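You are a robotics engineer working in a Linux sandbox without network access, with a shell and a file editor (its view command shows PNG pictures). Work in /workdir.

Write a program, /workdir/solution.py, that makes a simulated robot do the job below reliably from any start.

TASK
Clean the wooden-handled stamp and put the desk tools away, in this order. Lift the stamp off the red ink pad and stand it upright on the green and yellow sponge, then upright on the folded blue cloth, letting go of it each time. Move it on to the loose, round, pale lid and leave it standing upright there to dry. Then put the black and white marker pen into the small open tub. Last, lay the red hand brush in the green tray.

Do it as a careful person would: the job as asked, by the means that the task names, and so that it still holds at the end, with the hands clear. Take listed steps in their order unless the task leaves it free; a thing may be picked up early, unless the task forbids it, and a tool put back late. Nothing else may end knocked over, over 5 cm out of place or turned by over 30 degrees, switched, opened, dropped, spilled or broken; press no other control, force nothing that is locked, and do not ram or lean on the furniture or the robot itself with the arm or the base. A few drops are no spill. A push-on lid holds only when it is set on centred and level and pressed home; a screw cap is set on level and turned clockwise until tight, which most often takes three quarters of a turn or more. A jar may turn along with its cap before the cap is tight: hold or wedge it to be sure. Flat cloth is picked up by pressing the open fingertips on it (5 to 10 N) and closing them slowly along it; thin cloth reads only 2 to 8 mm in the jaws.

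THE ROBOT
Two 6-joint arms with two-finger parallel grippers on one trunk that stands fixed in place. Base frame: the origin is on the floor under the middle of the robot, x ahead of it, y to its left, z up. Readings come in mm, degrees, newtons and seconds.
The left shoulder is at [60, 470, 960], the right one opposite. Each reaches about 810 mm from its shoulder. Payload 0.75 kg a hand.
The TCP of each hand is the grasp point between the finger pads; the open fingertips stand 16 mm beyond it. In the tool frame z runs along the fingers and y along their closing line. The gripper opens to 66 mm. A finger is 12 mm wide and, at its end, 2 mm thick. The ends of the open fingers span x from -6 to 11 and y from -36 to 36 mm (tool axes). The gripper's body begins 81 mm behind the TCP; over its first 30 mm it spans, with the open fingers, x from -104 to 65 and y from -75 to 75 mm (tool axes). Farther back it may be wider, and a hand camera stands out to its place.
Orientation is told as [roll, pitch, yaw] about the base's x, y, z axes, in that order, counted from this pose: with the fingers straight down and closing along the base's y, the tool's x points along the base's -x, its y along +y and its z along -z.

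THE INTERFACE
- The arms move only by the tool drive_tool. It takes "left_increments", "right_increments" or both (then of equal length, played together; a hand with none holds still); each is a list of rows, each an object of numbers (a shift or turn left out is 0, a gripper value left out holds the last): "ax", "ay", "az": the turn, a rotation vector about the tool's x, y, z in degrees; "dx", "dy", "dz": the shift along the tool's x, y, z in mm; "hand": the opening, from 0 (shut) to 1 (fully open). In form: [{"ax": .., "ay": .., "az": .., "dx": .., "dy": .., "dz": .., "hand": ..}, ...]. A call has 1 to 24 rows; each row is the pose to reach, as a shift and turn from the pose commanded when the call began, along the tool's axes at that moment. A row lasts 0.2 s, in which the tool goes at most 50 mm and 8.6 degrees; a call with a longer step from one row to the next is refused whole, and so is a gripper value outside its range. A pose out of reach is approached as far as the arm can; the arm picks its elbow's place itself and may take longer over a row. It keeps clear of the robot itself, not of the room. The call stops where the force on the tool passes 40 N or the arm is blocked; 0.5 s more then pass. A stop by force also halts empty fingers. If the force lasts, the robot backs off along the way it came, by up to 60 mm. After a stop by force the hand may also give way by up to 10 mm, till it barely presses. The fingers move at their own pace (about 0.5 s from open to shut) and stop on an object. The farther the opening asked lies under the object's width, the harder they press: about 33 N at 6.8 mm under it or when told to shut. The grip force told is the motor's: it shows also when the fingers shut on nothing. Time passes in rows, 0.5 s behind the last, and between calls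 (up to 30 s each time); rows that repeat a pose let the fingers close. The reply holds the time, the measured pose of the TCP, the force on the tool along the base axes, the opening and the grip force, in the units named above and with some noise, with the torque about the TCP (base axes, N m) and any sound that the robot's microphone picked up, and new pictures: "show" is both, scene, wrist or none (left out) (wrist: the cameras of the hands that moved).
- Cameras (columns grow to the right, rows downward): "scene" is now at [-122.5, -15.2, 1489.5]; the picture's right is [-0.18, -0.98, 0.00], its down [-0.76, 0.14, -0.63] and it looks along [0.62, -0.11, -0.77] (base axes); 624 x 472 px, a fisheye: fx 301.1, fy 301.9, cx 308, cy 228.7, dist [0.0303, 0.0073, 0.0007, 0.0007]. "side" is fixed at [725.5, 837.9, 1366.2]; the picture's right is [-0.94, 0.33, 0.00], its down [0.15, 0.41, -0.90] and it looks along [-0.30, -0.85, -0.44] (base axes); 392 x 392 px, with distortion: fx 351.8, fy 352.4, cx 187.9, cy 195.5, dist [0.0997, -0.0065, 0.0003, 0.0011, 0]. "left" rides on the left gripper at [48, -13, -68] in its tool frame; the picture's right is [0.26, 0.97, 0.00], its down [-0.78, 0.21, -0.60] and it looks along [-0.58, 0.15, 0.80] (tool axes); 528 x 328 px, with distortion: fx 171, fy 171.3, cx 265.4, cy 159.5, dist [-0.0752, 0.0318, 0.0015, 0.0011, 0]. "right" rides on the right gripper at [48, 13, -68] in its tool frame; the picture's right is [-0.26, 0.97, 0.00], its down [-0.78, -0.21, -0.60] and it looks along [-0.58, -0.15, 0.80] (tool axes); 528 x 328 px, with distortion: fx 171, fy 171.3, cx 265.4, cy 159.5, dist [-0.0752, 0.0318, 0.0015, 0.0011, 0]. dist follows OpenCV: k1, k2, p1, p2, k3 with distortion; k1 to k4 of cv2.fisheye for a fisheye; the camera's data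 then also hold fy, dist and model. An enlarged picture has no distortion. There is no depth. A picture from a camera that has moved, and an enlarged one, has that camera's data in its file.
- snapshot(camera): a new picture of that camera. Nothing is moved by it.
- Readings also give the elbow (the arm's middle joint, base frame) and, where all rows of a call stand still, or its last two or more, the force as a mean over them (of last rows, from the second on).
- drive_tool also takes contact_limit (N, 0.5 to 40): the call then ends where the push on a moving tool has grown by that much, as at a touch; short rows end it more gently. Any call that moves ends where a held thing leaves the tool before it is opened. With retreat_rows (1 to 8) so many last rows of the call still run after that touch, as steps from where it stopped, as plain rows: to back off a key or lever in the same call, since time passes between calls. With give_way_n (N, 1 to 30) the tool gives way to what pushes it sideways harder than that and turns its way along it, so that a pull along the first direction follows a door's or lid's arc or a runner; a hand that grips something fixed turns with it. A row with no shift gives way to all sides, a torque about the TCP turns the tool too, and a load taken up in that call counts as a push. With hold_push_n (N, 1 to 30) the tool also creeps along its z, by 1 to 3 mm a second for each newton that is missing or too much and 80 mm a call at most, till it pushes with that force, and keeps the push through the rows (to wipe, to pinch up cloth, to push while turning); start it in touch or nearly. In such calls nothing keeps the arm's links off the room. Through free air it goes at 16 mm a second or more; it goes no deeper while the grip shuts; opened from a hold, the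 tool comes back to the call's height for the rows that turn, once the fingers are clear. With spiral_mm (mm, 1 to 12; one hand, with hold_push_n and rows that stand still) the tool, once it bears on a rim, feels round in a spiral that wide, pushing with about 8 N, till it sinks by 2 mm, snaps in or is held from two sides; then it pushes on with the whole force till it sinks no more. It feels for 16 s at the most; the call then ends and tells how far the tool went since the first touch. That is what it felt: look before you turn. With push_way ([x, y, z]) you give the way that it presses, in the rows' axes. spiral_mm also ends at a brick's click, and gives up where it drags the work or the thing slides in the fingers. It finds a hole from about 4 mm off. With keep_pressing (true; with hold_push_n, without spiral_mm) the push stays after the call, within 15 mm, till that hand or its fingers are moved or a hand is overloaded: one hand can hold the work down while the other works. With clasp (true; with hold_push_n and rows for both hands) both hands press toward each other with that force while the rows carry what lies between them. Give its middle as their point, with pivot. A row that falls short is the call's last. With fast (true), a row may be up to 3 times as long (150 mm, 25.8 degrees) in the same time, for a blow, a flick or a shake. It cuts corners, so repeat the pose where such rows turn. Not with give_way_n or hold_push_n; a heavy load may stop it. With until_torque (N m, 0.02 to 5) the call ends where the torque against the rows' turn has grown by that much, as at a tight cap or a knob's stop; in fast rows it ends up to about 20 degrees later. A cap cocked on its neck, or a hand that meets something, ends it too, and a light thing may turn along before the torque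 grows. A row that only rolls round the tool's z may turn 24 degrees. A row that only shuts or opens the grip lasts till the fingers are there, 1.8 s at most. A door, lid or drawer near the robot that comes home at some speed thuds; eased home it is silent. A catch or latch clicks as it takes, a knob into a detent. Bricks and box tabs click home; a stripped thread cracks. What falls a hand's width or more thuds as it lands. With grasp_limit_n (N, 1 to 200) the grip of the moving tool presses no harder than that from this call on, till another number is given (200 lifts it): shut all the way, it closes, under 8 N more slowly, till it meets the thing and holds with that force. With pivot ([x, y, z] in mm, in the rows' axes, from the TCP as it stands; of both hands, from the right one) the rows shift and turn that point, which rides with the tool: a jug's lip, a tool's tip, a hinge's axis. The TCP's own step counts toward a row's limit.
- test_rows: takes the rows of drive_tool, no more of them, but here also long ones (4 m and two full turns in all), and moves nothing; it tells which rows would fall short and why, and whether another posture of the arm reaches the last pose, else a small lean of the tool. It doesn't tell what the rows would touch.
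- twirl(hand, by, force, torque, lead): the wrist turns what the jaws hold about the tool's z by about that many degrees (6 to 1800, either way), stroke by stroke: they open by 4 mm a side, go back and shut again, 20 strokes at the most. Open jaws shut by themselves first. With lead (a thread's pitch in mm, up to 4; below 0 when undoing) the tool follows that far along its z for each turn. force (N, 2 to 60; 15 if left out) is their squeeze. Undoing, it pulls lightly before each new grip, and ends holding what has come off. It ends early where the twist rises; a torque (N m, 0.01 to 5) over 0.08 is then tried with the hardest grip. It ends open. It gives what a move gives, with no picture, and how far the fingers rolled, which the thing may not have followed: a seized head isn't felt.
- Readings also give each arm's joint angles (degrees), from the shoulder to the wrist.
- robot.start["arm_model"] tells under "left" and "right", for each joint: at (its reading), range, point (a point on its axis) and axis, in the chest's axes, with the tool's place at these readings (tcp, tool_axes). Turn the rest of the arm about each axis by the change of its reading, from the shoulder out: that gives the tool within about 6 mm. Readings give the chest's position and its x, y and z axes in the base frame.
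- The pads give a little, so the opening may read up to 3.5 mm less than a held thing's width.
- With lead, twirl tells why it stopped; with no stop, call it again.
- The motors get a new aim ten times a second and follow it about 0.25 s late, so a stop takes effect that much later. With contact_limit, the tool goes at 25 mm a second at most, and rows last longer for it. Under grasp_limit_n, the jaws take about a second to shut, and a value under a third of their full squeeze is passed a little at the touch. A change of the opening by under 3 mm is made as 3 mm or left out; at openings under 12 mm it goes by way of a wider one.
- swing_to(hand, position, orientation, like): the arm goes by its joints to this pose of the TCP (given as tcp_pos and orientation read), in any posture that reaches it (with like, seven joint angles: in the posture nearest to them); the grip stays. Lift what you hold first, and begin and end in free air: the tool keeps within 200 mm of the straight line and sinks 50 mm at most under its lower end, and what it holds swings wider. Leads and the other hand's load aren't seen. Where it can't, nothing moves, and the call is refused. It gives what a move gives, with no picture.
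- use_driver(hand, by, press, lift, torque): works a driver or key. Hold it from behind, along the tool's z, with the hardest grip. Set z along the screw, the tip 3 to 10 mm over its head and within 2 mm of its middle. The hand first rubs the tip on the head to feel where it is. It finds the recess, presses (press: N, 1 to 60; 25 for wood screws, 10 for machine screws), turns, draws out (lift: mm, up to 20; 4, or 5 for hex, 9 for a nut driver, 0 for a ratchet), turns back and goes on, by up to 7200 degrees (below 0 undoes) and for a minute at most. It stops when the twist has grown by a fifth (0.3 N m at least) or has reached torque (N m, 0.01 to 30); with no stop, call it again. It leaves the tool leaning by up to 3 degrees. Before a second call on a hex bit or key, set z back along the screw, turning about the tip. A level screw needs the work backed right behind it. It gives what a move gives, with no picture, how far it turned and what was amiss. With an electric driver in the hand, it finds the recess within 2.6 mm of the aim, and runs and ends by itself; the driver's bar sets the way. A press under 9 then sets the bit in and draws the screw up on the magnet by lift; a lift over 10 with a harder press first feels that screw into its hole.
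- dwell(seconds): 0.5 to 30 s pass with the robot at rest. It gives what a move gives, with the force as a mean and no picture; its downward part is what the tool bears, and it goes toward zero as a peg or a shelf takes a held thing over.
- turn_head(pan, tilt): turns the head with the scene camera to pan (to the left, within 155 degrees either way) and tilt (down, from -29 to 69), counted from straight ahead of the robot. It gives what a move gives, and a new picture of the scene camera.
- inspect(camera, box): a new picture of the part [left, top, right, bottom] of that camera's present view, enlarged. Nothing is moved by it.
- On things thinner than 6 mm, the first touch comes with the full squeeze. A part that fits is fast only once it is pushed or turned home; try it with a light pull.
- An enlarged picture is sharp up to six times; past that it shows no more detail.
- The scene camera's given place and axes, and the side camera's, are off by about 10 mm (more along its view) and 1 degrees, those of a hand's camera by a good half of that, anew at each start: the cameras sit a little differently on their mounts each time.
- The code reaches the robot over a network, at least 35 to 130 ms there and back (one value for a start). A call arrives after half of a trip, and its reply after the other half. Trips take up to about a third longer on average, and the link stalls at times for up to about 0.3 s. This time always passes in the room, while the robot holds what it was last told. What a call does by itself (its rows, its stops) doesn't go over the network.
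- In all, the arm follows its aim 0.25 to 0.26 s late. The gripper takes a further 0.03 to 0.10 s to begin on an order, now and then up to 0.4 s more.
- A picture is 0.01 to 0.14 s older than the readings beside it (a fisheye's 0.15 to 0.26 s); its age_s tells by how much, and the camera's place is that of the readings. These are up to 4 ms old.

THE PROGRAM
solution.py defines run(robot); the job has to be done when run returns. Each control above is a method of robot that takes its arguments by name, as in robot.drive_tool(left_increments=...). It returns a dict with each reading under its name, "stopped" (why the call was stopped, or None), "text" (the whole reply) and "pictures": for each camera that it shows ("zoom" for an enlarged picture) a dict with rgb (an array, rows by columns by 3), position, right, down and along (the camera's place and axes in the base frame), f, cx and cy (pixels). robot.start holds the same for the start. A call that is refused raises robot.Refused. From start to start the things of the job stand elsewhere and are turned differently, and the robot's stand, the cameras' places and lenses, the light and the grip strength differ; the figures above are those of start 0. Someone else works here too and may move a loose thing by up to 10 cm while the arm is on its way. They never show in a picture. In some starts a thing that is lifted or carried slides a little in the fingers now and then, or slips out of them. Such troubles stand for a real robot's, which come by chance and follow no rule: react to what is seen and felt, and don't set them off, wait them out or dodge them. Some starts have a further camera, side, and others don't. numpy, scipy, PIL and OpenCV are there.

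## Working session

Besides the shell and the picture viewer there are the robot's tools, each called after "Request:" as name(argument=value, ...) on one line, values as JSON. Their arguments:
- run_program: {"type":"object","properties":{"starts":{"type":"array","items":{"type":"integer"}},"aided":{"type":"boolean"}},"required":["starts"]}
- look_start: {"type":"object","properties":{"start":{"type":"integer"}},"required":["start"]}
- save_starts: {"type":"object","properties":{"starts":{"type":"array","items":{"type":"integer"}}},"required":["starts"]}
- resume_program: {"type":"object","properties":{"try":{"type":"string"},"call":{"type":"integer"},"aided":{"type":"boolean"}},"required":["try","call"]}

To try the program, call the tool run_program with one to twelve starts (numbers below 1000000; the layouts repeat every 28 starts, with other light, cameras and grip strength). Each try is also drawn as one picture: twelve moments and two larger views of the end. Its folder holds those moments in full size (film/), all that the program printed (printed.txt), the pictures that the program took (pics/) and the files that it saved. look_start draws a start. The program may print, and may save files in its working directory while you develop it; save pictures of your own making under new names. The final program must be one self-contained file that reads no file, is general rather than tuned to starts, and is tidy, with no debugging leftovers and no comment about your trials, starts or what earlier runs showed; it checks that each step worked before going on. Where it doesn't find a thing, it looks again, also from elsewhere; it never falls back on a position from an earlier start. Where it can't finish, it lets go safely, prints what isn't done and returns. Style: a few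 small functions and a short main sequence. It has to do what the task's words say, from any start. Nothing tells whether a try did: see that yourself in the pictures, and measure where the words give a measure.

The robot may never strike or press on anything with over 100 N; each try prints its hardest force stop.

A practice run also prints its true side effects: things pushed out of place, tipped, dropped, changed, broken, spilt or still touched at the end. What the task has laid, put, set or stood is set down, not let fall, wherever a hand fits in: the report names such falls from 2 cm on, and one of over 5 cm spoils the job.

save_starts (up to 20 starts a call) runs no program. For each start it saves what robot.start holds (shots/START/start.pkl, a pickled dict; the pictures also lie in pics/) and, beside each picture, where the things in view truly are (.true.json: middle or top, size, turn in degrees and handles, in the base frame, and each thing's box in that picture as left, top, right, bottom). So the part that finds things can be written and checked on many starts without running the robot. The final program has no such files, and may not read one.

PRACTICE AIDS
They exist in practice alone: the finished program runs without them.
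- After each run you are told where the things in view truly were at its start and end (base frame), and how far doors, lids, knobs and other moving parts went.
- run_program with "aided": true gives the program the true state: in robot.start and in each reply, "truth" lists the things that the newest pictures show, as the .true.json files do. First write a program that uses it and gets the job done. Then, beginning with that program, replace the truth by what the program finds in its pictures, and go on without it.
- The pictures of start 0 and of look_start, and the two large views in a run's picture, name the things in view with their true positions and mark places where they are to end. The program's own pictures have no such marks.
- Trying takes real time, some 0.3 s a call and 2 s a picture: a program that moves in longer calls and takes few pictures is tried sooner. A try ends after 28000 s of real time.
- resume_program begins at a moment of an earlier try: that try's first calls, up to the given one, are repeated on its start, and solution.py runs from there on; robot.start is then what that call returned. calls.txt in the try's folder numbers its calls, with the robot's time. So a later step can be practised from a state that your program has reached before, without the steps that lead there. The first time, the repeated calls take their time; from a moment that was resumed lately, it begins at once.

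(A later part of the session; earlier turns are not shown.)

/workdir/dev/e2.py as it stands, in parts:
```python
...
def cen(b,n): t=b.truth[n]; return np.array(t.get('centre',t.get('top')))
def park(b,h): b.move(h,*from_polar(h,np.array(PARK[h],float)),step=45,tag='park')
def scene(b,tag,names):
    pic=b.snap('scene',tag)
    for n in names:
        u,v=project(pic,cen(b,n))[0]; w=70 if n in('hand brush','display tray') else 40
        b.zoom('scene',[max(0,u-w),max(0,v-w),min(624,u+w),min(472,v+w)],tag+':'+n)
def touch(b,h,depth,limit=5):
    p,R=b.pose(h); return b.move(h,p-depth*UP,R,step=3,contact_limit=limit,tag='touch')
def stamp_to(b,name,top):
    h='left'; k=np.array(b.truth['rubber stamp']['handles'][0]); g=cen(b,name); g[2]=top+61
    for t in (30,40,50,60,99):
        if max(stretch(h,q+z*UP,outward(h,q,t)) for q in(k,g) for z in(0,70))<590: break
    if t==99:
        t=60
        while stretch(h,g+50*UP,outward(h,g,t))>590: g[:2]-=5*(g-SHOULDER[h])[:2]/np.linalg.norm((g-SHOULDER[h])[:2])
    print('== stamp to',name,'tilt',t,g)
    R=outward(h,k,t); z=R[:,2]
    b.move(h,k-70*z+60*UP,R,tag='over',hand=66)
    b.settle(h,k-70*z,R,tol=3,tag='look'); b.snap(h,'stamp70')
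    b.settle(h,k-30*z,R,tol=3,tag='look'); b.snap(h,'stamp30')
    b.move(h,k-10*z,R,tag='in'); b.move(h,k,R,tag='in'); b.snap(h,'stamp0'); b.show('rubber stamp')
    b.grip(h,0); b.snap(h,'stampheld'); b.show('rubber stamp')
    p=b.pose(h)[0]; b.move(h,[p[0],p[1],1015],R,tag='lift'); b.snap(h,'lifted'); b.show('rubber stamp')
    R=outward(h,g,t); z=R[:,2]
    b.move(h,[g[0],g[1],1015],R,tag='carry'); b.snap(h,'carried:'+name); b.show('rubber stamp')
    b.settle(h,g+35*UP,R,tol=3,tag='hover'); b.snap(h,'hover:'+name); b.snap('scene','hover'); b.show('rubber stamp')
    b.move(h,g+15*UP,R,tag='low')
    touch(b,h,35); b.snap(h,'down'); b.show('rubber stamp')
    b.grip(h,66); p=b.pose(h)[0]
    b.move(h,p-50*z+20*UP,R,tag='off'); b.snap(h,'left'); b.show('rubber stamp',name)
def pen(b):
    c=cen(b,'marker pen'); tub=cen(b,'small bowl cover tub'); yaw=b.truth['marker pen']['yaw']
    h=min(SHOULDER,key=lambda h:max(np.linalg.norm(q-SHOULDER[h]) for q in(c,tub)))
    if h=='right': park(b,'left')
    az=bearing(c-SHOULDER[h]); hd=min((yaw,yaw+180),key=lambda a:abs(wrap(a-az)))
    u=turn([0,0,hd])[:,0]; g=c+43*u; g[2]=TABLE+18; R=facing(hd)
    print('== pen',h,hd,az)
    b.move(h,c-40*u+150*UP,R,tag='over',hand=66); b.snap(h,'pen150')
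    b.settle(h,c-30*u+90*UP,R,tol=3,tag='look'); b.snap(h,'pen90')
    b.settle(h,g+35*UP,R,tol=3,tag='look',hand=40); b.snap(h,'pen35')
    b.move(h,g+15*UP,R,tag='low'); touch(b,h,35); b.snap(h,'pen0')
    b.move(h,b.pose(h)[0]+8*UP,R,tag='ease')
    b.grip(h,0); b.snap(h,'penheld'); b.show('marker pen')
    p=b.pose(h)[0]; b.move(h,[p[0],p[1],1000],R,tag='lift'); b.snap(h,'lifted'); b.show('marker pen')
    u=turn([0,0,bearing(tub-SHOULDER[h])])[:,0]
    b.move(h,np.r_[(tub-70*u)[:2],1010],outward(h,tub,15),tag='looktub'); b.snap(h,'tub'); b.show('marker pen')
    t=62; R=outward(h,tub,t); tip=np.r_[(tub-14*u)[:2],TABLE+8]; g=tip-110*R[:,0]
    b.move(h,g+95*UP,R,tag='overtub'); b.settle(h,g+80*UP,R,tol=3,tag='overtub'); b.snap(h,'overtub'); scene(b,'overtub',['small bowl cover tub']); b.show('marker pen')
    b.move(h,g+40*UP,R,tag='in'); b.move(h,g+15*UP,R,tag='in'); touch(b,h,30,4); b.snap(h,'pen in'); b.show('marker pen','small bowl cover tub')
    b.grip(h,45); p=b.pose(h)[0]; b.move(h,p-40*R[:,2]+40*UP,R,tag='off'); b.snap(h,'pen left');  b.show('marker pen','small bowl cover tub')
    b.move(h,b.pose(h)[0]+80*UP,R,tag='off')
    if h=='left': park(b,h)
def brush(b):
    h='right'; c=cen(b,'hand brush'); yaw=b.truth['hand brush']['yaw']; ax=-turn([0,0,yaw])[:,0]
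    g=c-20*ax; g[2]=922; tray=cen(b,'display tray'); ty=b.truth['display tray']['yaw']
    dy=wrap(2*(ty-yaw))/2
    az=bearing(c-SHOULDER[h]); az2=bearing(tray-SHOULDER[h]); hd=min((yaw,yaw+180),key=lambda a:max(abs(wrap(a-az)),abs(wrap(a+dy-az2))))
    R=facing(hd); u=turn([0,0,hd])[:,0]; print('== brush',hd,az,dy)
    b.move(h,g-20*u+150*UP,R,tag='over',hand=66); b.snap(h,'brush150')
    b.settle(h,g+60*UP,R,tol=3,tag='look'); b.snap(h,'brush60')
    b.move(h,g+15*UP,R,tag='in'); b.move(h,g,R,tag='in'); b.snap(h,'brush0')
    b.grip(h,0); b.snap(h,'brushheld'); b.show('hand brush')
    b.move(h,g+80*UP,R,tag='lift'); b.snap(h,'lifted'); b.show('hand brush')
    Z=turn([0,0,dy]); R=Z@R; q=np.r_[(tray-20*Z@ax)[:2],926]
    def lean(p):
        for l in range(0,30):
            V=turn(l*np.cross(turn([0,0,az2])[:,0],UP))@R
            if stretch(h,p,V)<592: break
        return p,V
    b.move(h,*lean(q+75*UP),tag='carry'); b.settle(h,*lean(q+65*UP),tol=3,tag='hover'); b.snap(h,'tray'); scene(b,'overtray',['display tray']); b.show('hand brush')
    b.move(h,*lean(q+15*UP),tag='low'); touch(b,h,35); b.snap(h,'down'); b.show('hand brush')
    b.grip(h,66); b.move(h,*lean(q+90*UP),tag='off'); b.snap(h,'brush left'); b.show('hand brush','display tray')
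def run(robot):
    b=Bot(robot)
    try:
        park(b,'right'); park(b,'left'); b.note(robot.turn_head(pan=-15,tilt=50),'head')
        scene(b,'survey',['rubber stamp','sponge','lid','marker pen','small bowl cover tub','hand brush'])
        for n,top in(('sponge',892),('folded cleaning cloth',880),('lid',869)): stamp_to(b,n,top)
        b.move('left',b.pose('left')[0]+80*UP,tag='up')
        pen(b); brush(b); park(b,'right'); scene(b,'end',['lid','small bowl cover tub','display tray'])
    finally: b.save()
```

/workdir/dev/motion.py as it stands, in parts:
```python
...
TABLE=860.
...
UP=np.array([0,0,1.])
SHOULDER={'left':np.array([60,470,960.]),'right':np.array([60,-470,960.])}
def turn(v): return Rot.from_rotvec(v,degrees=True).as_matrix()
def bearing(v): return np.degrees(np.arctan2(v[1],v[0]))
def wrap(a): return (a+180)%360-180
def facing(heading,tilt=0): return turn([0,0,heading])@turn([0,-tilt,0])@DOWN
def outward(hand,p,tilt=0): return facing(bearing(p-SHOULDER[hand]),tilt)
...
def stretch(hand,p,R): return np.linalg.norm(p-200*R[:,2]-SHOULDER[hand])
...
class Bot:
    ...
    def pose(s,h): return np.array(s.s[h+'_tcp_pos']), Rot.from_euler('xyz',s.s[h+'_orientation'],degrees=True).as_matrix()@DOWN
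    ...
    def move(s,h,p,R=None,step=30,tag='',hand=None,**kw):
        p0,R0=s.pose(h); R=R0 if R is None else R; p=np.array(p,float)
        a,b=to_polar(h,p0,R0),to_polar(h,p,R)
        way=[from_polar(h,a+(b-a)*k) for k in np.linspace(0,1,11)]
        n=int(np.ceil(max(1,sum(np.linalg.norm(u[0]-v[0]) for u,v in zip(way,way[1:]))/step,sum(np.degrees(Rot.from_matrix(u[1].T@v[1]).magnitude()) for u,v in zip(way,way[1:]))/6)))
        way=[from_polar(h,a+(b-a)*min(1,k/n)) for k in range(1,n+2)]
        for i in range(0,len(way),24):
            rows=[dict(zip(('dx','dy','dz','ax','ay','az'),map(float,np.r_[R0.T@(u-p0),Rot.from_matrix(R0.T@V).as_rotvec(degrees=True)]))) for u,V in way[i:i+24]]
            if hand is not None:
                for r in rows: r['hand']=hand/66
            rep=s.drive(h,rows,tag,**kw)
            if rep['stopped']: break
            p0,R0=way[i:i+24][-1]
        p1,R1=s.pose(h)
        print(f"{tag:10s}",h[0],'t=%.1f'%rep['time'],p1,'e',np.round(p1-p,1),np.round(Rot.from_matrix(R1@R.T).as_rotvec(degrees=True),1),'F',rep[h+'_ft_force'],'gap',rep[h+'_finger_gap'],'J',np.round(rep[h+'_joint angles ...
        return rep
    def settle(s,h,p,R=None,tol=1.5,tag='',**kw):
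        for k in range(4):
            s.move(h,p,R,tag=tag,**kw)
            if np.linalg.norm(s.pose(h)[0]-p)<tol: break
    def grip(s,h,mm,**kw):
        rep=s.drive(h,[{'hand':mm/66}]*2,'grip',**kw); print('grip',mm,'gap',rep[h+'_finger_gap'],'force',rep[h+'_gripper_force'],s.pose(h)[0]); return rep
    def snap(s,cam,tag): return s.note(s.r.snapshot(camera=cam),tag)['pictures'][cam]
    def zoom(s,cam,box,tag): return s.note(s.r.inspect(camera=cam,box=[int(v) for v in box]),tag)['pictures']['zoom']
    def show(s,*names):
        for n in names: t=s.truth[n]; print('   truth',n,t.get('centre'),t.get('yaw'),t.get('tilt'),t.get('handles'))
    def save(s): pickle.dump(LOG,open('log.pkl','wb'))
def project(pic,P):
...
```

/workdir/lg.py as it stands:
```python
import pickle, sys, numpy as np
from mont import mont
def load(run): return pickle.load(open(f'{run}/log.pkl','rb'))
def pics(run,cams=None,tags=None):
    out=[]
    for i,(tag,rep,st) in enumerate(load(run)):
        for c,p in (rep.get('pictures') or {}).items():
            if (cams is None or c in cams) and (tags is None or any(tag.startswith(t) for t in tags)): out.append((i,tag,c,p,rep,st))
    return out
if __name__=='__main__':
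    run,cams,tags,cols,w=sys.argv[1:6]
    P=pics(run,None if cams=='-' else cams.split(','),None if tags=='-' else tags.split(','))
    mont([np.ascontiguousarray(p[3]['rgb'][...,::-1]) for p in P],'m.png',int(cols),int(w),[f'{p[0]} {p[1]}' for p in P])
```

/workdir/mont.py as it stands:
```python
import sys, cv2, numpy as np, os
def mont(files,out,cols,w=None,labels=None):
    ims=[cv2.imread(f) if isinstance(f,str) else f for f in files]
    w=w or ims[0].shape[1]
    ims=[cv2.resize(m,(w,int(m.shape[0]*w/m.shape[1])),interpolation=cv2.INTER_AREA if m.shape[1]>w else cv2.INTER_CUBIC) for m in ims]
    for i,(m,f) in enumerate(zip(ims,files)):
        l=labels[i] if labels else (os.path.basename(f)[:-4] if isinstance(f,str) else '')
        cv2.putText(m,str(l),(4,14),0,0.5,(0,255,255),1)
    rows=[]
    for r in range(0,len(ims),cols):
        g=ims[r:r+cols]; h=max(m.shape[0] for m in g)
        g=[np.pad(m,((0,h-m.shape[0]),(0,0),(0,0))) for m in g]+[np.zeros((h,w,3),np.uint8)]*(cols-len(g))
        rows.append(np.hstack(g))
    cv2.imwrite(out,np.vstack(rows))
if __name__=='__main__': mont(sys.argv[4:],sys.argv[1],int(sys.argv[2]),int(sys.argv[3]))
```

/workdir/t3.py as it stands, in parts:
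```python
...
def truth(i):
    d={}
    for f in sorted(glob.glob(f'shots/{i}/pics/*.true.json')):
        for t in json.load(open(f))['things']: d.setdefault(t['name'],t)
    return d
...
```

View /workdir/m.png

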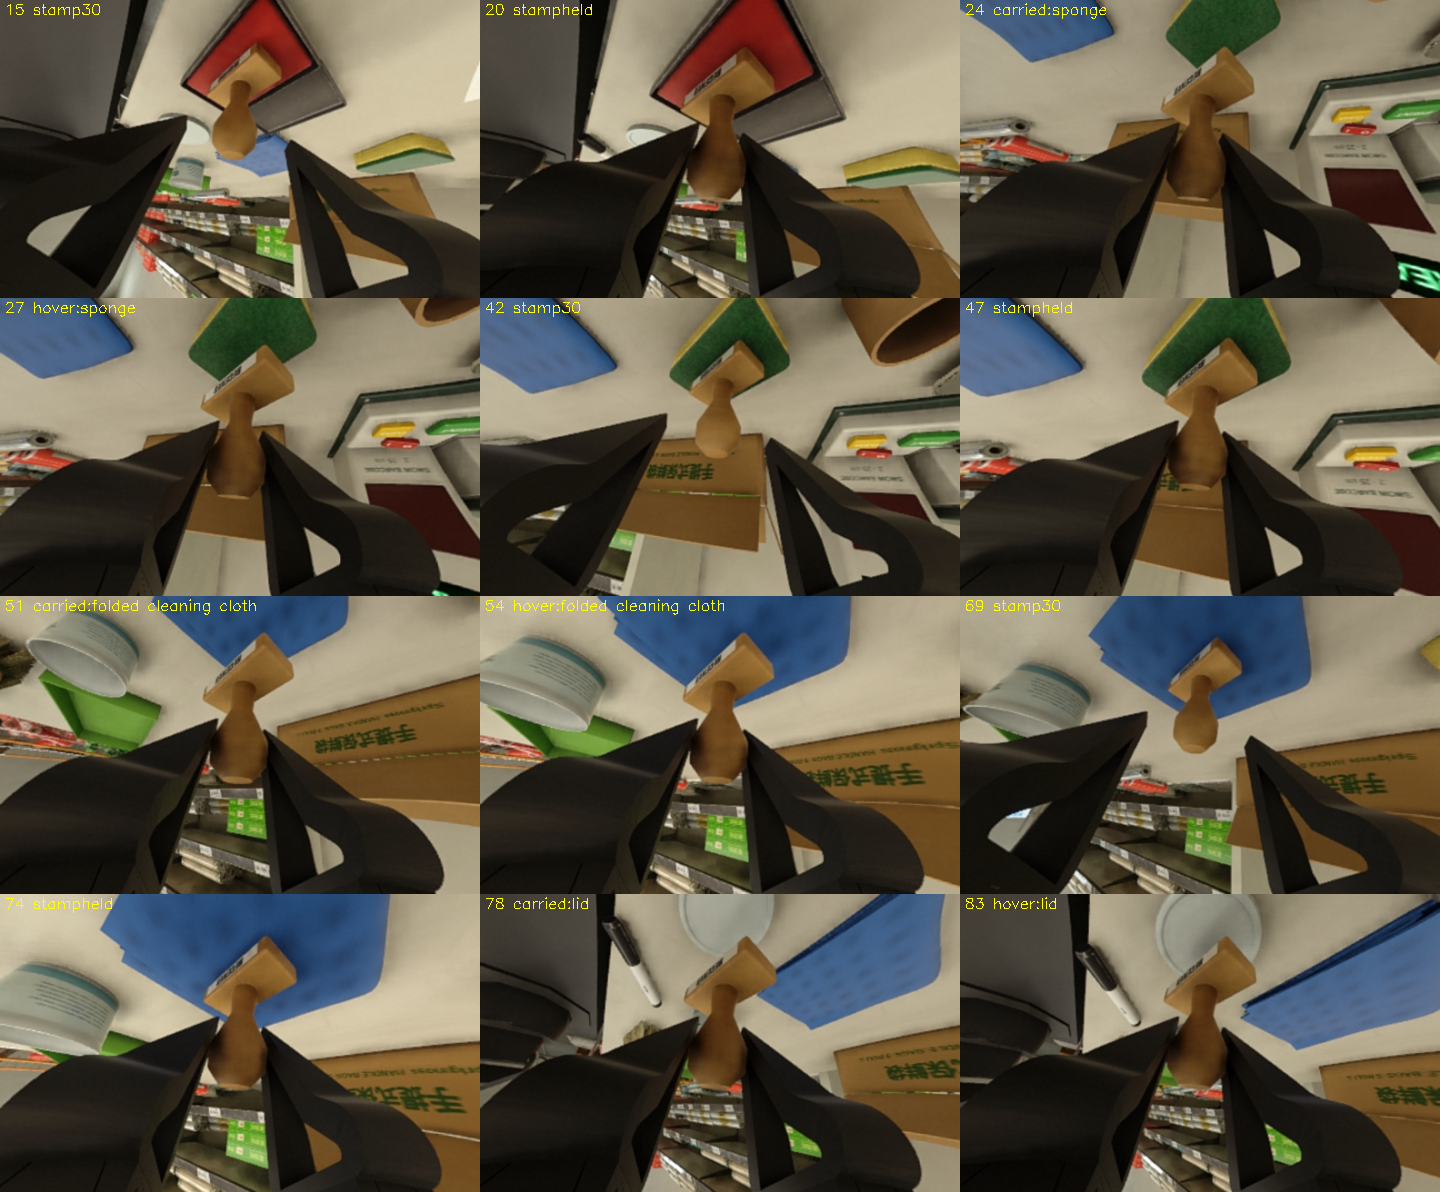

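```bash
cd /workdir; python3 - <<'E'
s=open('dev/motion.py').read()
s=s.replace("sum(np.linalg.norm(u[0]-v[0]) for u,v in zip(way,way[1:]))/step,sum(np","10*max(np.linalg.norm(u[0]-v[0]) for u,v in zip(way,way[1:]))/step,10*max(np")
open('dev/motion.py','w').write(s)
s=open('dev/e2.py').read()
s=s.replace("""        park(b,'right'); park(b,'left'); b.note""","""        if robot.start['time']>1:
            park(b,'left'); b.snap('scene','x'); pen(b); brush(b); park(b,'right'); scene(b,'end',['lid','small bowl cover tub','display tray']); return
        park(b,'right'); park(b,'left'); b.note""")
open('dev/e2.py','w').write(s)
E
cat dev/motion.py dev/e2.py > solution.py; tail -3 runs/005_start1/calls.txt
```

```text
89 75.1 s drive_tool
90 75.2 s snapshot
91 76.5 s drive_tool
```

Request:
resume_program(try="005_start1", call=91, aided=true)

```text
start 1: the program ran to its end; ended at 150 s after 66 calls; force stops 0; side effects: none; picture: runs/006_start1/film.png
truly, at the start (base frame, mm): rubber stamp middle [274.0, 118.0, 913.0], turned -90.0 degrees; sponge middle [552.0, 193.0, 876.0]; folded cleaning cloth middle [460.0, -12.0, 870.0], turned 0.0 degrees; lid middle [290.0, -42.0, 865.0], turned -90.0 degrees; marker pen middle [242.0, -170.0, 869.0], turned 127.0 degrees; tub top [381.0, -198.0, 864.0], turned -67.0 degrees; hand brush middle [279.0, -454.0, 899.0], turned 82.0 degrees; display tray top [458.0, -469.0, 864.0], turned 103.0 degrees; small bowl cover tub middle [381.0, -198.0, 894.0], turned -67.0 degrees; delivery note middle [420.0, 318.0, 860.0], turned -90.0 degrees; display tray middle [458.0, -469.0, 880.0], turned 103.0 degrees; kitchen scale middle [555.0, 493.0, 869.0], turned 0.0 degrees; empty label core middle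 [530.0, 298.0, 891.0], turned -90.0 degrees; kitchen scale tare button middle [610.0, 407.0, 879.0], slid to -0.0 (shut 0.0, open 2.0)
truly, at the end (base frame, mm): rubber stamp middle [291.0, -42.0, 908.0], turned -96.0 degrees; sponge middle [552.0, 192.0, 876.0]; folded cleaning cloth middle [460.0, -12.0, 870.0], turned 0.0 degrees; lid middle [289.0, -40.0, 865.0], turned -90.0 degrees; marker pen middle [279.0, -206.0, 869.0], turned 126.0 degrees; tub top [381.0, -198.0, 864.0], turned -67.0 degrees; hand brush middle [459.0, -469.0, 903.0], turned 103.0 degrees; display tray top [458.0, -469.0, 864.0], turned 103.0 degrees; kitchen scale middle [555.0, 493.0, 869.0], turned 0.0 degrees; delivery note middle [420.0, 318.0, 860.0], turned -90.0 degrees; empty label core middle [530.0, 298.0, 891.0], turned -90.0 degrees; kitchen scale tare button middle [610.0, 407.0, 879.0], slid to -0.0 (shut 0.0, open 2.0)
truly, parts that move: kitchen scale tare button slides from 0 (shut) to 2 (open) mm: -0 at the start, -0 to -0 on the way, -0 at the end; top bench drawer slides from 0 (shut) to 400 (open) mm: 0 at the start, 0 to 0 on the way, 0 at the end; front carton flap turns from 0 (shut) to 150 (open) degrees: 128 at the start, 128 to 128 on the way, 128 at the end; clear key slides from 0 (shut) to 4 (open) mm: -0 at the start, -0 to -0 on the way, -0 at the end; left carton flap turns from 0 (shut) to 150 (open) degrees: 108 at the start, 108 to 108 on the way, 108 at the end; print key slides from 0 (shut) to 4 (open) mm: -0 at the start, -0 to -0 on the way, -0 at the end; station power switch turns from -12 (shut) to 12 (open) degrees: 12 at the start, 12 to 12 on the way, 12 at the end; right carton flap turns from 0 (shut) to 150 (open) degrees: 112 at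 the start, 112 to 112 on the way, 112 at the end
== brush 262.0 4.1785689688894685 21.0
over       r t=128.1 [ 283.6 -412.3 1079.8] e [-1.   2.1  7.8] [ 1.2 -1.5  0.6] F [-6.9, -0.5, -8.8] gap 65.8 J [ 14 -25 111   1  93 111]
look       r t=129.7 [ 284.  -434.7  986.3] e [ 2.2 -0.5  4.3] [ 0.3 -0.7 -0.6] F [0.3, -1.3, 7.6] gap 65.8 J [  9 -24 128   0  75 107]
look       r t=130.7 [ 281.6 -434.6  981.5] e [-0.2 -0.4 -0.5] [ 0.   0.  -0.3] F [-0.2, -1.6, 6.7] gap 65.8 J [  9 -24 128   0  75 107]
in         r t=131.9 [ 280.6 -435.   937.4] e [-1.2 -0.8  0.4] [-0.1  0.   0. ] F [-0.4, -0.2, 7.5] gap 65.8 J [  9 -20 135   0  65 107]
in         r t=132.8 [ 282.4 -433.7  923. ] e [0.6 0.5 1. ] [-0.  -0.1  0.2] F [0.7, -1.4, 7.3] gap 65.8 J [  9 -19 137   0  62 107]
grip 0 gap 35.6 force 33.4 [ 282.3 -433.7  922.8]
   truth hand brush [279.0, -454.0, 899.0] 82.0 0 [[267.0, -538.0, 923.0]]
lift       r t=135.5 [ 278.5 -434.1  989.2] e [ -3.3   0.1 -12.8] [-0.3  2.1  0.2] F [2.4, 0.9, -11.5] gap 35.6 J [  9 -23 127   0  78 107]
   truth hand brush [274.0, -455.0, 966.0] 82.0 2 [[263.0, -539.0, 991.0]]
carry      r t=137.5 [ 455.  -448.3 1011.3] e [ 1.5  1.2 10.3] [ 0.3 -1.2  0.1] F [-15.7, 0.8, -7.5] gap 35.6 J [ 3  7 91  0 81 80]
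hover      r t=138.4 [ 455.1 -449.4  995.6] e [1.6 0.1 4.6] [ 0.2 -0.5 -0. ] F [1.1, 0.6, 3.3] gap 35.6 J [ 3  8 93  0 79 80]
hover      r t=139.4 [ 453.3 -449.8  990.9] e [-0.2 -0.3 -0.1] [0.2 0.1 0. ] F [-0.5, 0.4, 2.2] gap 35.6 J [ 3  8 93  0 79 80]
   truth hand brush [457.0, -469.0, 966.0] 102.0 1 [[475.0, -552.0, 989.0]]
low        r t=140.8 [ 452.4 -450.1  940.7] e [-1.1 -0.6 -0.3] [0.1 0.  0. ] F [2.0, 0.1, 4.2] gap 35.6 J [  3  10 100   0  70  80]
   STOP stopped in row 8 (right hand): the force on the tool changed by as much as was asked; the commanded pose now lies on the row's line, as far along as the tool got
touch      r t=142.8 [ 453.6 -450.3  926.9] e [ 1.2 -0.2 21.2] [-0.   0.2  0. ] F [-7.7, 0.2, -3.1] gap 35.6 J [  3  11 101   0  68  80]
   truth hand brush [457.0, -469.0, 903.0] 103.0 1 [[476.0, -552.0, 926.0]]
grip 66 gap 65.6 force 0.0 [ 453.1 -451.1  926.9]
off        r t=145.4 [ 453.9 -449.9 1005.2] e [  0.4  -0.4 -10.8] [-0.3  2.   0. ] F [-0.1, 0.3, -8.7] gap 65.6 J [ 3  9 90  0 84 80]
   truth hand brush [459.0, -469.0, 903.0] 103.0 0 [[478.0, -552.0, 927.0]]
   truth display tray [458.0, -469.0, 880.0] 103.0 0 None
park       r t=149.6 [   8.  -728.4 1146. ] e [ -6.9  -2.3 -14. ] [ 2.5 -3.3 -0.2] F [0.4, -1.4, -9.3] gap 65.6 J [-103  -14   89    3  108   -2]
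```

```bash
cd /workdir; cut -c1-170 runs/006_start1/printed.txt | sed -n '1,36p';  python3 lg.py runs/006_start1 right,zoom pen,tub,overtub,brush,tray,end,overtray 4 440
```

```text
park       l t=80.9 [ 302.4  543.5 1156.2] e [ 0.9  8.8 -3.8] [-3.1 -0.2 -0.2] F [9.9, 1.6, 6.1] gap 65.6 J [-19 -17  89   3 108  -4]
park       l t=81.9 [ 300.6  535.8 1159.9] e [-0.9  1.1 -0.1] [-0.   0.1  0.3] F [6.5, 4.0, 2.7] gap 65.6 J [-15 -18  89   0 109   0]
== pen right 127.0 58.756207674754314
over       r t=90.8 [ 267.6 -204.4 1013.9] e [ 1.5 -2.5 -5.1] [-0.8  0.3 -0.4] F [1.5, 0.0, 6.2] gap 66.0 J [ 52  -3 102   0  81 -74]
look       r t=92.0 [ 259.1 -193.8  959.3] e [-1.   0.2  0.3] [ 0.1 -0.1  0.3] F [1.7, 0.2, 6.7] gap 66.0 J [ 54   0 110   0  70 -73]
look       r t=93.4 [ 215.2 -138.4  909.9] e [-0.9 -2.7 -3.1] [-0.9  0.4  0.2] F [-3.8, -12.6, 0.4] gap 40.0 J [ 65   9 109   0  64 -62]
look       r t=94.4 [ 215.1 -135.8  909.8] e [-1.  -0.1 -3.2] [-0.6  0.1 -0.3] F [-4.1, -9.5, -1.9] gap 40.0 J [ 65   9 109   0  63 -61]
look       r t=95.3 [ 214.6 -134.9  910.2] e [-1.5  0.8 -2.8] [-0.3  0.2  0.2] F [-3.5, -5.3, -4.3] gap 40.0 J [ 65   9 109   0  63 -62]
look       r t=96.3 [ 215.7 -135.   910.6] e [-0.4  0.7 -2.4] [-0.2  0.1  0.2] F [-1.8, -0.8, -4.6] gap 40.0 J [ 65   9 109   0  63 -62]
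low        r t=97.3 [ 218.9 -131.3  904.7] e [ 2.8  4.4 11.7] [ 1.7 -0.8 -0. ] F [0.6, 3.3, 7.3] gap 40.0 J [ 65   9 110   0  60 -62]
   STOP stopped in row 12 (right hand): the force on the tool changed by as much as was asked; the commanded pose now lies on the row's line, as far along as the tool got
touch      r t=100.3 [ 219.  -131.6  876.4] e [ 0.1 -0.3  6.7] [ 0.3 -0.2 -0. ] F [-0.9, -0.7, 0.4] gap 40.3 J [ 65  11 112   0  54 -62]
ease       r t=101.4 [ 218.4 -133.3  884.7] e [-0.6 -1.7  0.3] [ 0.  -0.2 -0.1] F [-5.1, -11.2, -2.2] gap 40.0 J [ 65  11 111   0  58 -62]
grip 0 gap 0.0 force 25.6 [ 218.4 -132.9  885.1]
   truth marker pen [279.0, -206.0, 869.0] 126.0 0 None
lift       r t=104.1 [ 218.3 -133.   989.3] e [ -0.1  -0.1 -10.7] [-1.4  0.6 -0.2] F [-0.5, 0.9, -9.2] gap 0.0 J [ 65   5  98   0  79 -62]
   truth marker pen [279.0, -206.0, 869.0] 126.0 0 None
looktub    r t=107.9 [ 329.2 -239.5 1012.8] e [1.6 3.8 2.8] [0.8 0.5 0.5] F [10.8, 10.4, 4.2] gap 0.0 J [ 40 -10 111   1  63  -1]
   truth marker pen [279.0, -206.0, 869.0] 126.0 0 None
overtub    r t=110.4 [ 410.5 -178.6 1073.1] e [ 0.8 -4.9 13. ] [ 1.1 -1.2 -0.6] F [0.0, 0.3, 7.2] gap 0.0 J [ 40 -12 122   0   6   0]
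overtub    r t=111.3 [ 409.5 -172.8 1045.4] e [-0.2  0.9  0.3] [ 0.1 -0.2  0.1] F [0.4, 0.8, 7.5] gap 0.0 J [ 40  -9 124   4   3  -4]
   truth marker pen [279.0, -206.0, 869.0] 126.0 0 None
in         r t=112.7 [ 407.8 -172.3 1005.4] e [-1.9  1.4  0.3] [-0.2  0.3  0.3] F [-0.7, 1.3, 7.1] gap 0.0 J [ 40  -6 129  -1  -5   1]
in         r t=113.7 [ 409.7 -173.4  980. ] e [-0.   0.3 -0.1] [ 0.2  0.2 -0. ] F [-0.6, 2.9, 7.1] gap 0.0 J [ 40  -2 131   0 -11   0]
touch      r t=116.5 [ 410.6 -172.9  950. ] e [0.9 0.5 0. ] [-0.  -0.2  0. ] F [2.0, -0.4, 7.6] gap 0.0 J [ 40   2 133  -1 -18   1]
   truth marker pen [279.0, -206.0, 869.0] 126.0 0 None
   truth small bowl cover tub [381.0, -198.0, 894.0] -67.0 0 None
grip 45 gap 44.9 force 0.1 [ 410.4 -172.7  950. ]
off        r t=120.0 [ 383.7 -196.1  995. ] e [  0.2  -0.6 -13.8] [-1.   0.9 -0. ] F [12.0, 9.3, -4.1] gap 44.9 J [ 40 -10 136   1  -6  -1]
   truth marker pen [279.0, -206.0, 869.0] 126.0 0 None
   truth small bowl cover tub [381.0, -198.0, 894.0] -67.0 0 None
off        r t=121.4 [ 380.9 -198.4 1016.5] e [ -2.8  -2.3 -58.5] [-1.   1.3 -0.1] F [1.1, 1.4, -10.7] gap 44.9 J [ 40 -14 134   4   0  -4]
== brush 262.0 4.1785689688894685 21.0
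over       r t=128.1 [ 283.6 -412.3 1079.8] e [-1.   2.1  7.8] [ 1.2 -1.5  0.6] F [-6.9, -0.5, -8.8] gap 65.8 J [ 14 -25 111   1  93 111]
look       r t=129.7 [ 284.  -434.7  986.3] e [ 2.2 -0.5  4.3] [ 0.3 -0.7 -0.6] F [0.3, -1.3, 7.6] gap 65.8 J [  9 -24 128   0  75 107]
look       r t=130.7 [ 281.6 -434.6  981.5] e [-0.2 -0.4 -0.5] [ 0.   0.  -0.3] F [-0.2, -1.6, 6.7] gap 65.8 J [  9 -24 128   0  75 107]
```

View /workdir/m.png

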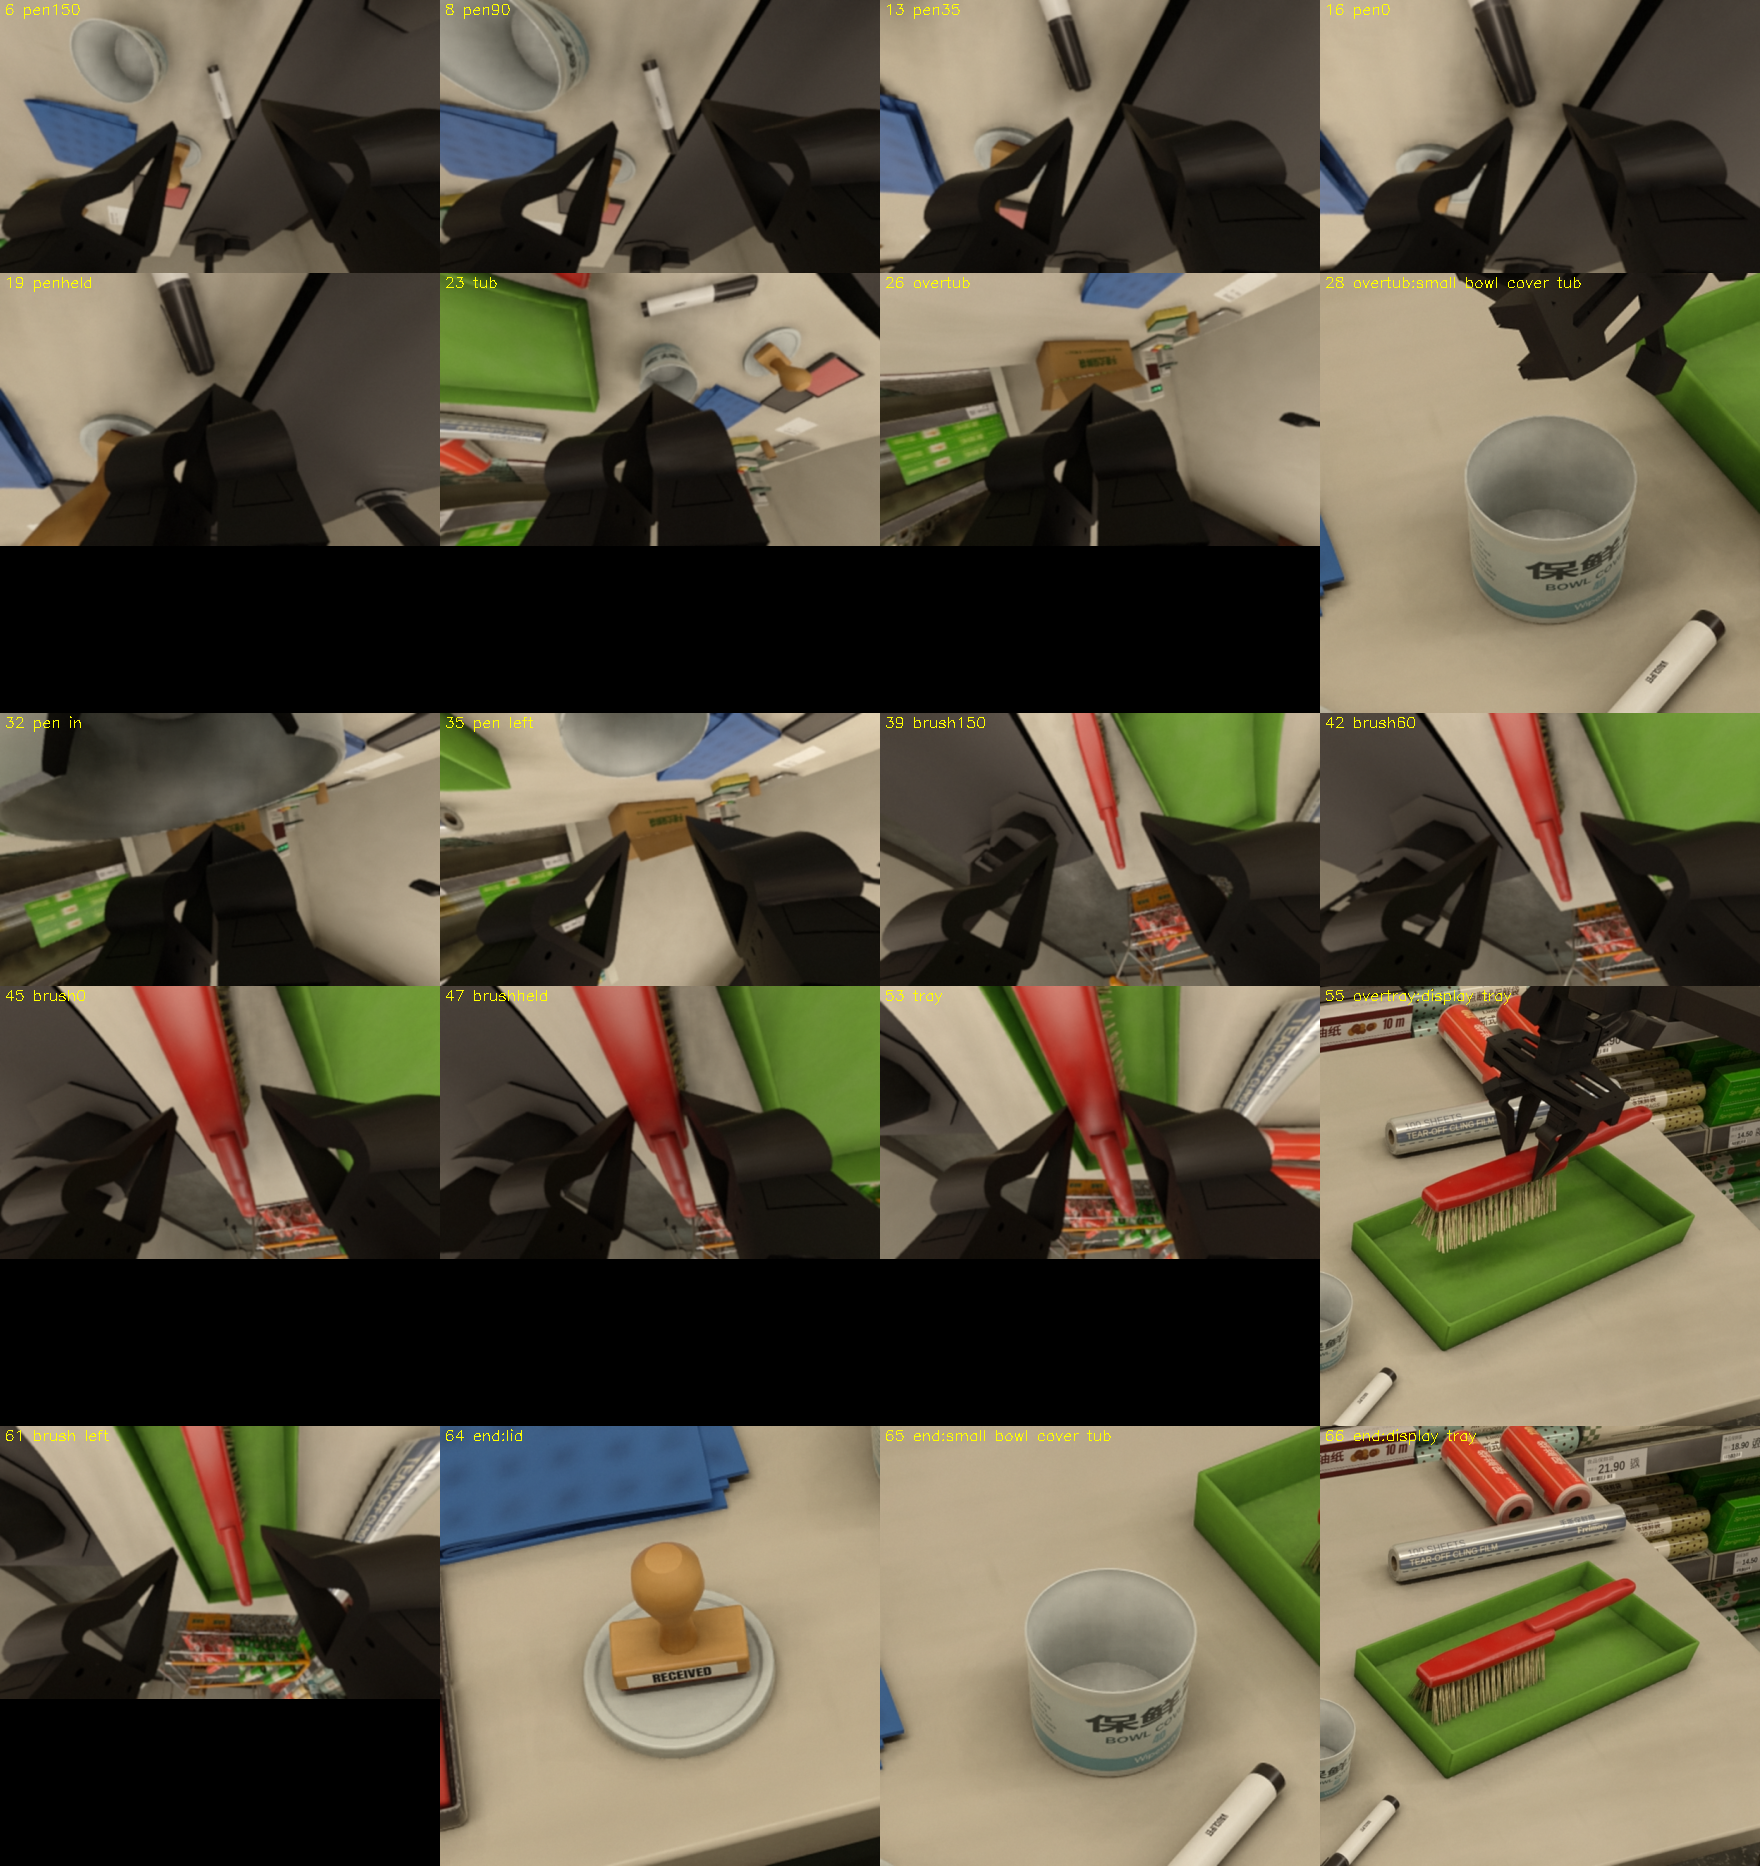

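```bash
cd /workdir; python3 - <<'E'
s=open('dev/motion.py').read()
s=s.replace("LOG=[]","LOG=[]\n_f=open('dbg.txt','w')\ndef print(*a): _f.write(' '.join(map(str,a))+'\\n'); _f.flush()")
open('dev/motion.py','w').write(s)
s=open('dev/e2.py').read()
i=s.index("def pen(b):"); j=s.index("def brush(b):")
s=s[:i]+'''def pen(b):
    b.snap('scene','prepen')
    c=cen(b,'marker pen'); tub=cen(b,'small bowl cover tub'); yaw=b.truth['marker pen']['yaw']
    h=min(SHOULDER,key=lambda h:max(np.linalg.norm(q-SHOULDER[h]) for q in(c,tub)))
    if h=='right': park(b,'left')
    az=bearing(c-SHOULDER[h]); hb=np.array(b.truth['hand brush']['handles'][0])
    hd=min((yaw,yaw+180),key=lambda a:abs(wrap(a-az))+1000*(abs(wrap(a-az))>160)+5*max(0,140-np.linalg.norm((c+43*turn([0,0,a])[:,0]-hb)[:2])))
    u=turn([0,0,hd])[:,0]; R=facing(hd); print('== pen',h,hd,az)
    def lean(p):
        for l in range(0,40):
            V=turn(l*np.cross(turn([0,0,az])[:,0],UP))@R
            if stretch(h,p,V)<592: break
        return p,V
    b.move(h,*lean(c+10*u+140*UP),tag='over',hand=66); b.snap(h,'pen150')
    c=cen(b,'marker pen'); g=c+43*u; g[2]=TABLE+18
    b.settle(h,*lean(g+80*UP),tol=3,tag='look'); b.snap(h,'pen80')
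    c=cen(b,'marker pen'); g=c+43*u; g[2]=TABLE+18
    b.settle(h,*lean(g+35*UP),tol=3,tag='look',hand=36); b.snap(h,'pen35')
    b.move(h,*lean(g+15*UP),tag='low'); touch(b,h,35); b.snap(h,'pen0')
    b.move(h,b.pose(h)[0]+3*UP,tag='ease')
    b.grip(h,0); b.snap(h,'penheld'); b.show('marker pen')
    p=b.pose(h)[0]; b.move(h,*lean(np.array([p[0],p[1],1020])),tag='lift'); b.snap(h,'lifted'); b.show('marker pen')
    u=turn([0,0,bearing(tub-SHOULDER[h])])[:,0]; v=np.cross(UP,u)
    b.move(h,np.r_[(tub-10*u-60*v)[:2],1030],outward(h,tub,15 if np.linalg.norm(tub-SHOULDER[h])<550 else 40),tag='looktub'); b.snap(h,'tub'); b.show('marker pen'); b.snap('scene','tub')
    tub=cen(b,'small bowl cover tub')
    t=62; R=facing(bearing(tub-SHOULDER[h])+(25 if h=='right' else -25),t); u=np.cross(R[:,1],UP); tip=np.r_[(tub-14*u)[:2],TABLE+8]; g=tip-110*R[:,0]
    b.move(h,g+95*UP,R,tag='overtub'); b.settle(h,g+80*UP,R,tol=3,tag='overtub'); b.snap(h,'overtub'); scene(b,'overtub',['small bowl cover tub']); b.show('marker pen')
    b.move(h,g+40*UP,R,tag='in'); b.move(h,g+15*UP,R,tag='in'); touch(b,h,30,4); b.snap(h,'pen in'); b.show('marker pen','small bowl cover tub')
    b.grip(h,45); p=b.pose(h)[0]; b.move(h,p-40*R[:,2]+40*UP,R,tag='off'); b.snap(h,'pen left');  b.show('marker pen','small bowl cover tub')
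    b.move(h,b.pose(h)[0]+60*UP,R,tag='off')
    if h=='left': park(b,h)
'''+s[j:]
s=s.replace("""    b.settle(h,k-70*z,R,tol=3,tag='look'); b.snap(h,'stamp70')
""","""    b.settle(h,k-70*z,R,tol=3,tag='look'); b.snap(h,'stamp70'); k=np.array(b.truth['rubber stamp']['handles'][0])
""")
s=s.replace("b.snap(h,'carried:'+name); b.show('rubber stamp')","b.snap(h,'carried:'+name); b.show('rubber stamp'); g[:2]+=cen(b,name)[:2]-g0[:2]").replace("g=cen(b,name); g[2]=top+61","g=cen(b,name); g0=g.copy(); g[2]=top+61")
s=s.replace("""b.snap(h,'brush150')
""","""b.snap(h,'brush150'); g[:2]+=(cen(b,'hand brush')-c)[:2]
""").replace("g-20*u+150*UP","g+10*u+130*UP")
s=s.replace("""    finally: b.save()""","""        if abs(robot.start['left_tcp_pos'][1]-197)<1:
            p=np.array([330,-150,1030.]); 
            for R,o in((facing(-15,-40),66),(facing(-15,-40),20),(facing(-15,-40)@turn([0,0,-90]),20)):
                b.settle('right',p,R,hand=o,tag='showhand'); u,v=project(b.snap('scene','x'),p-70*R[:,2])[0]; b.zoom('scene',[u-70,v-70,u+70,v+70],'showhand')
    finally: b.save()""")
open('dev/e2.py','w').write(s)
E
cat dev/motion.py dev/e2.py > solution.py
```

```text
(no output)
```

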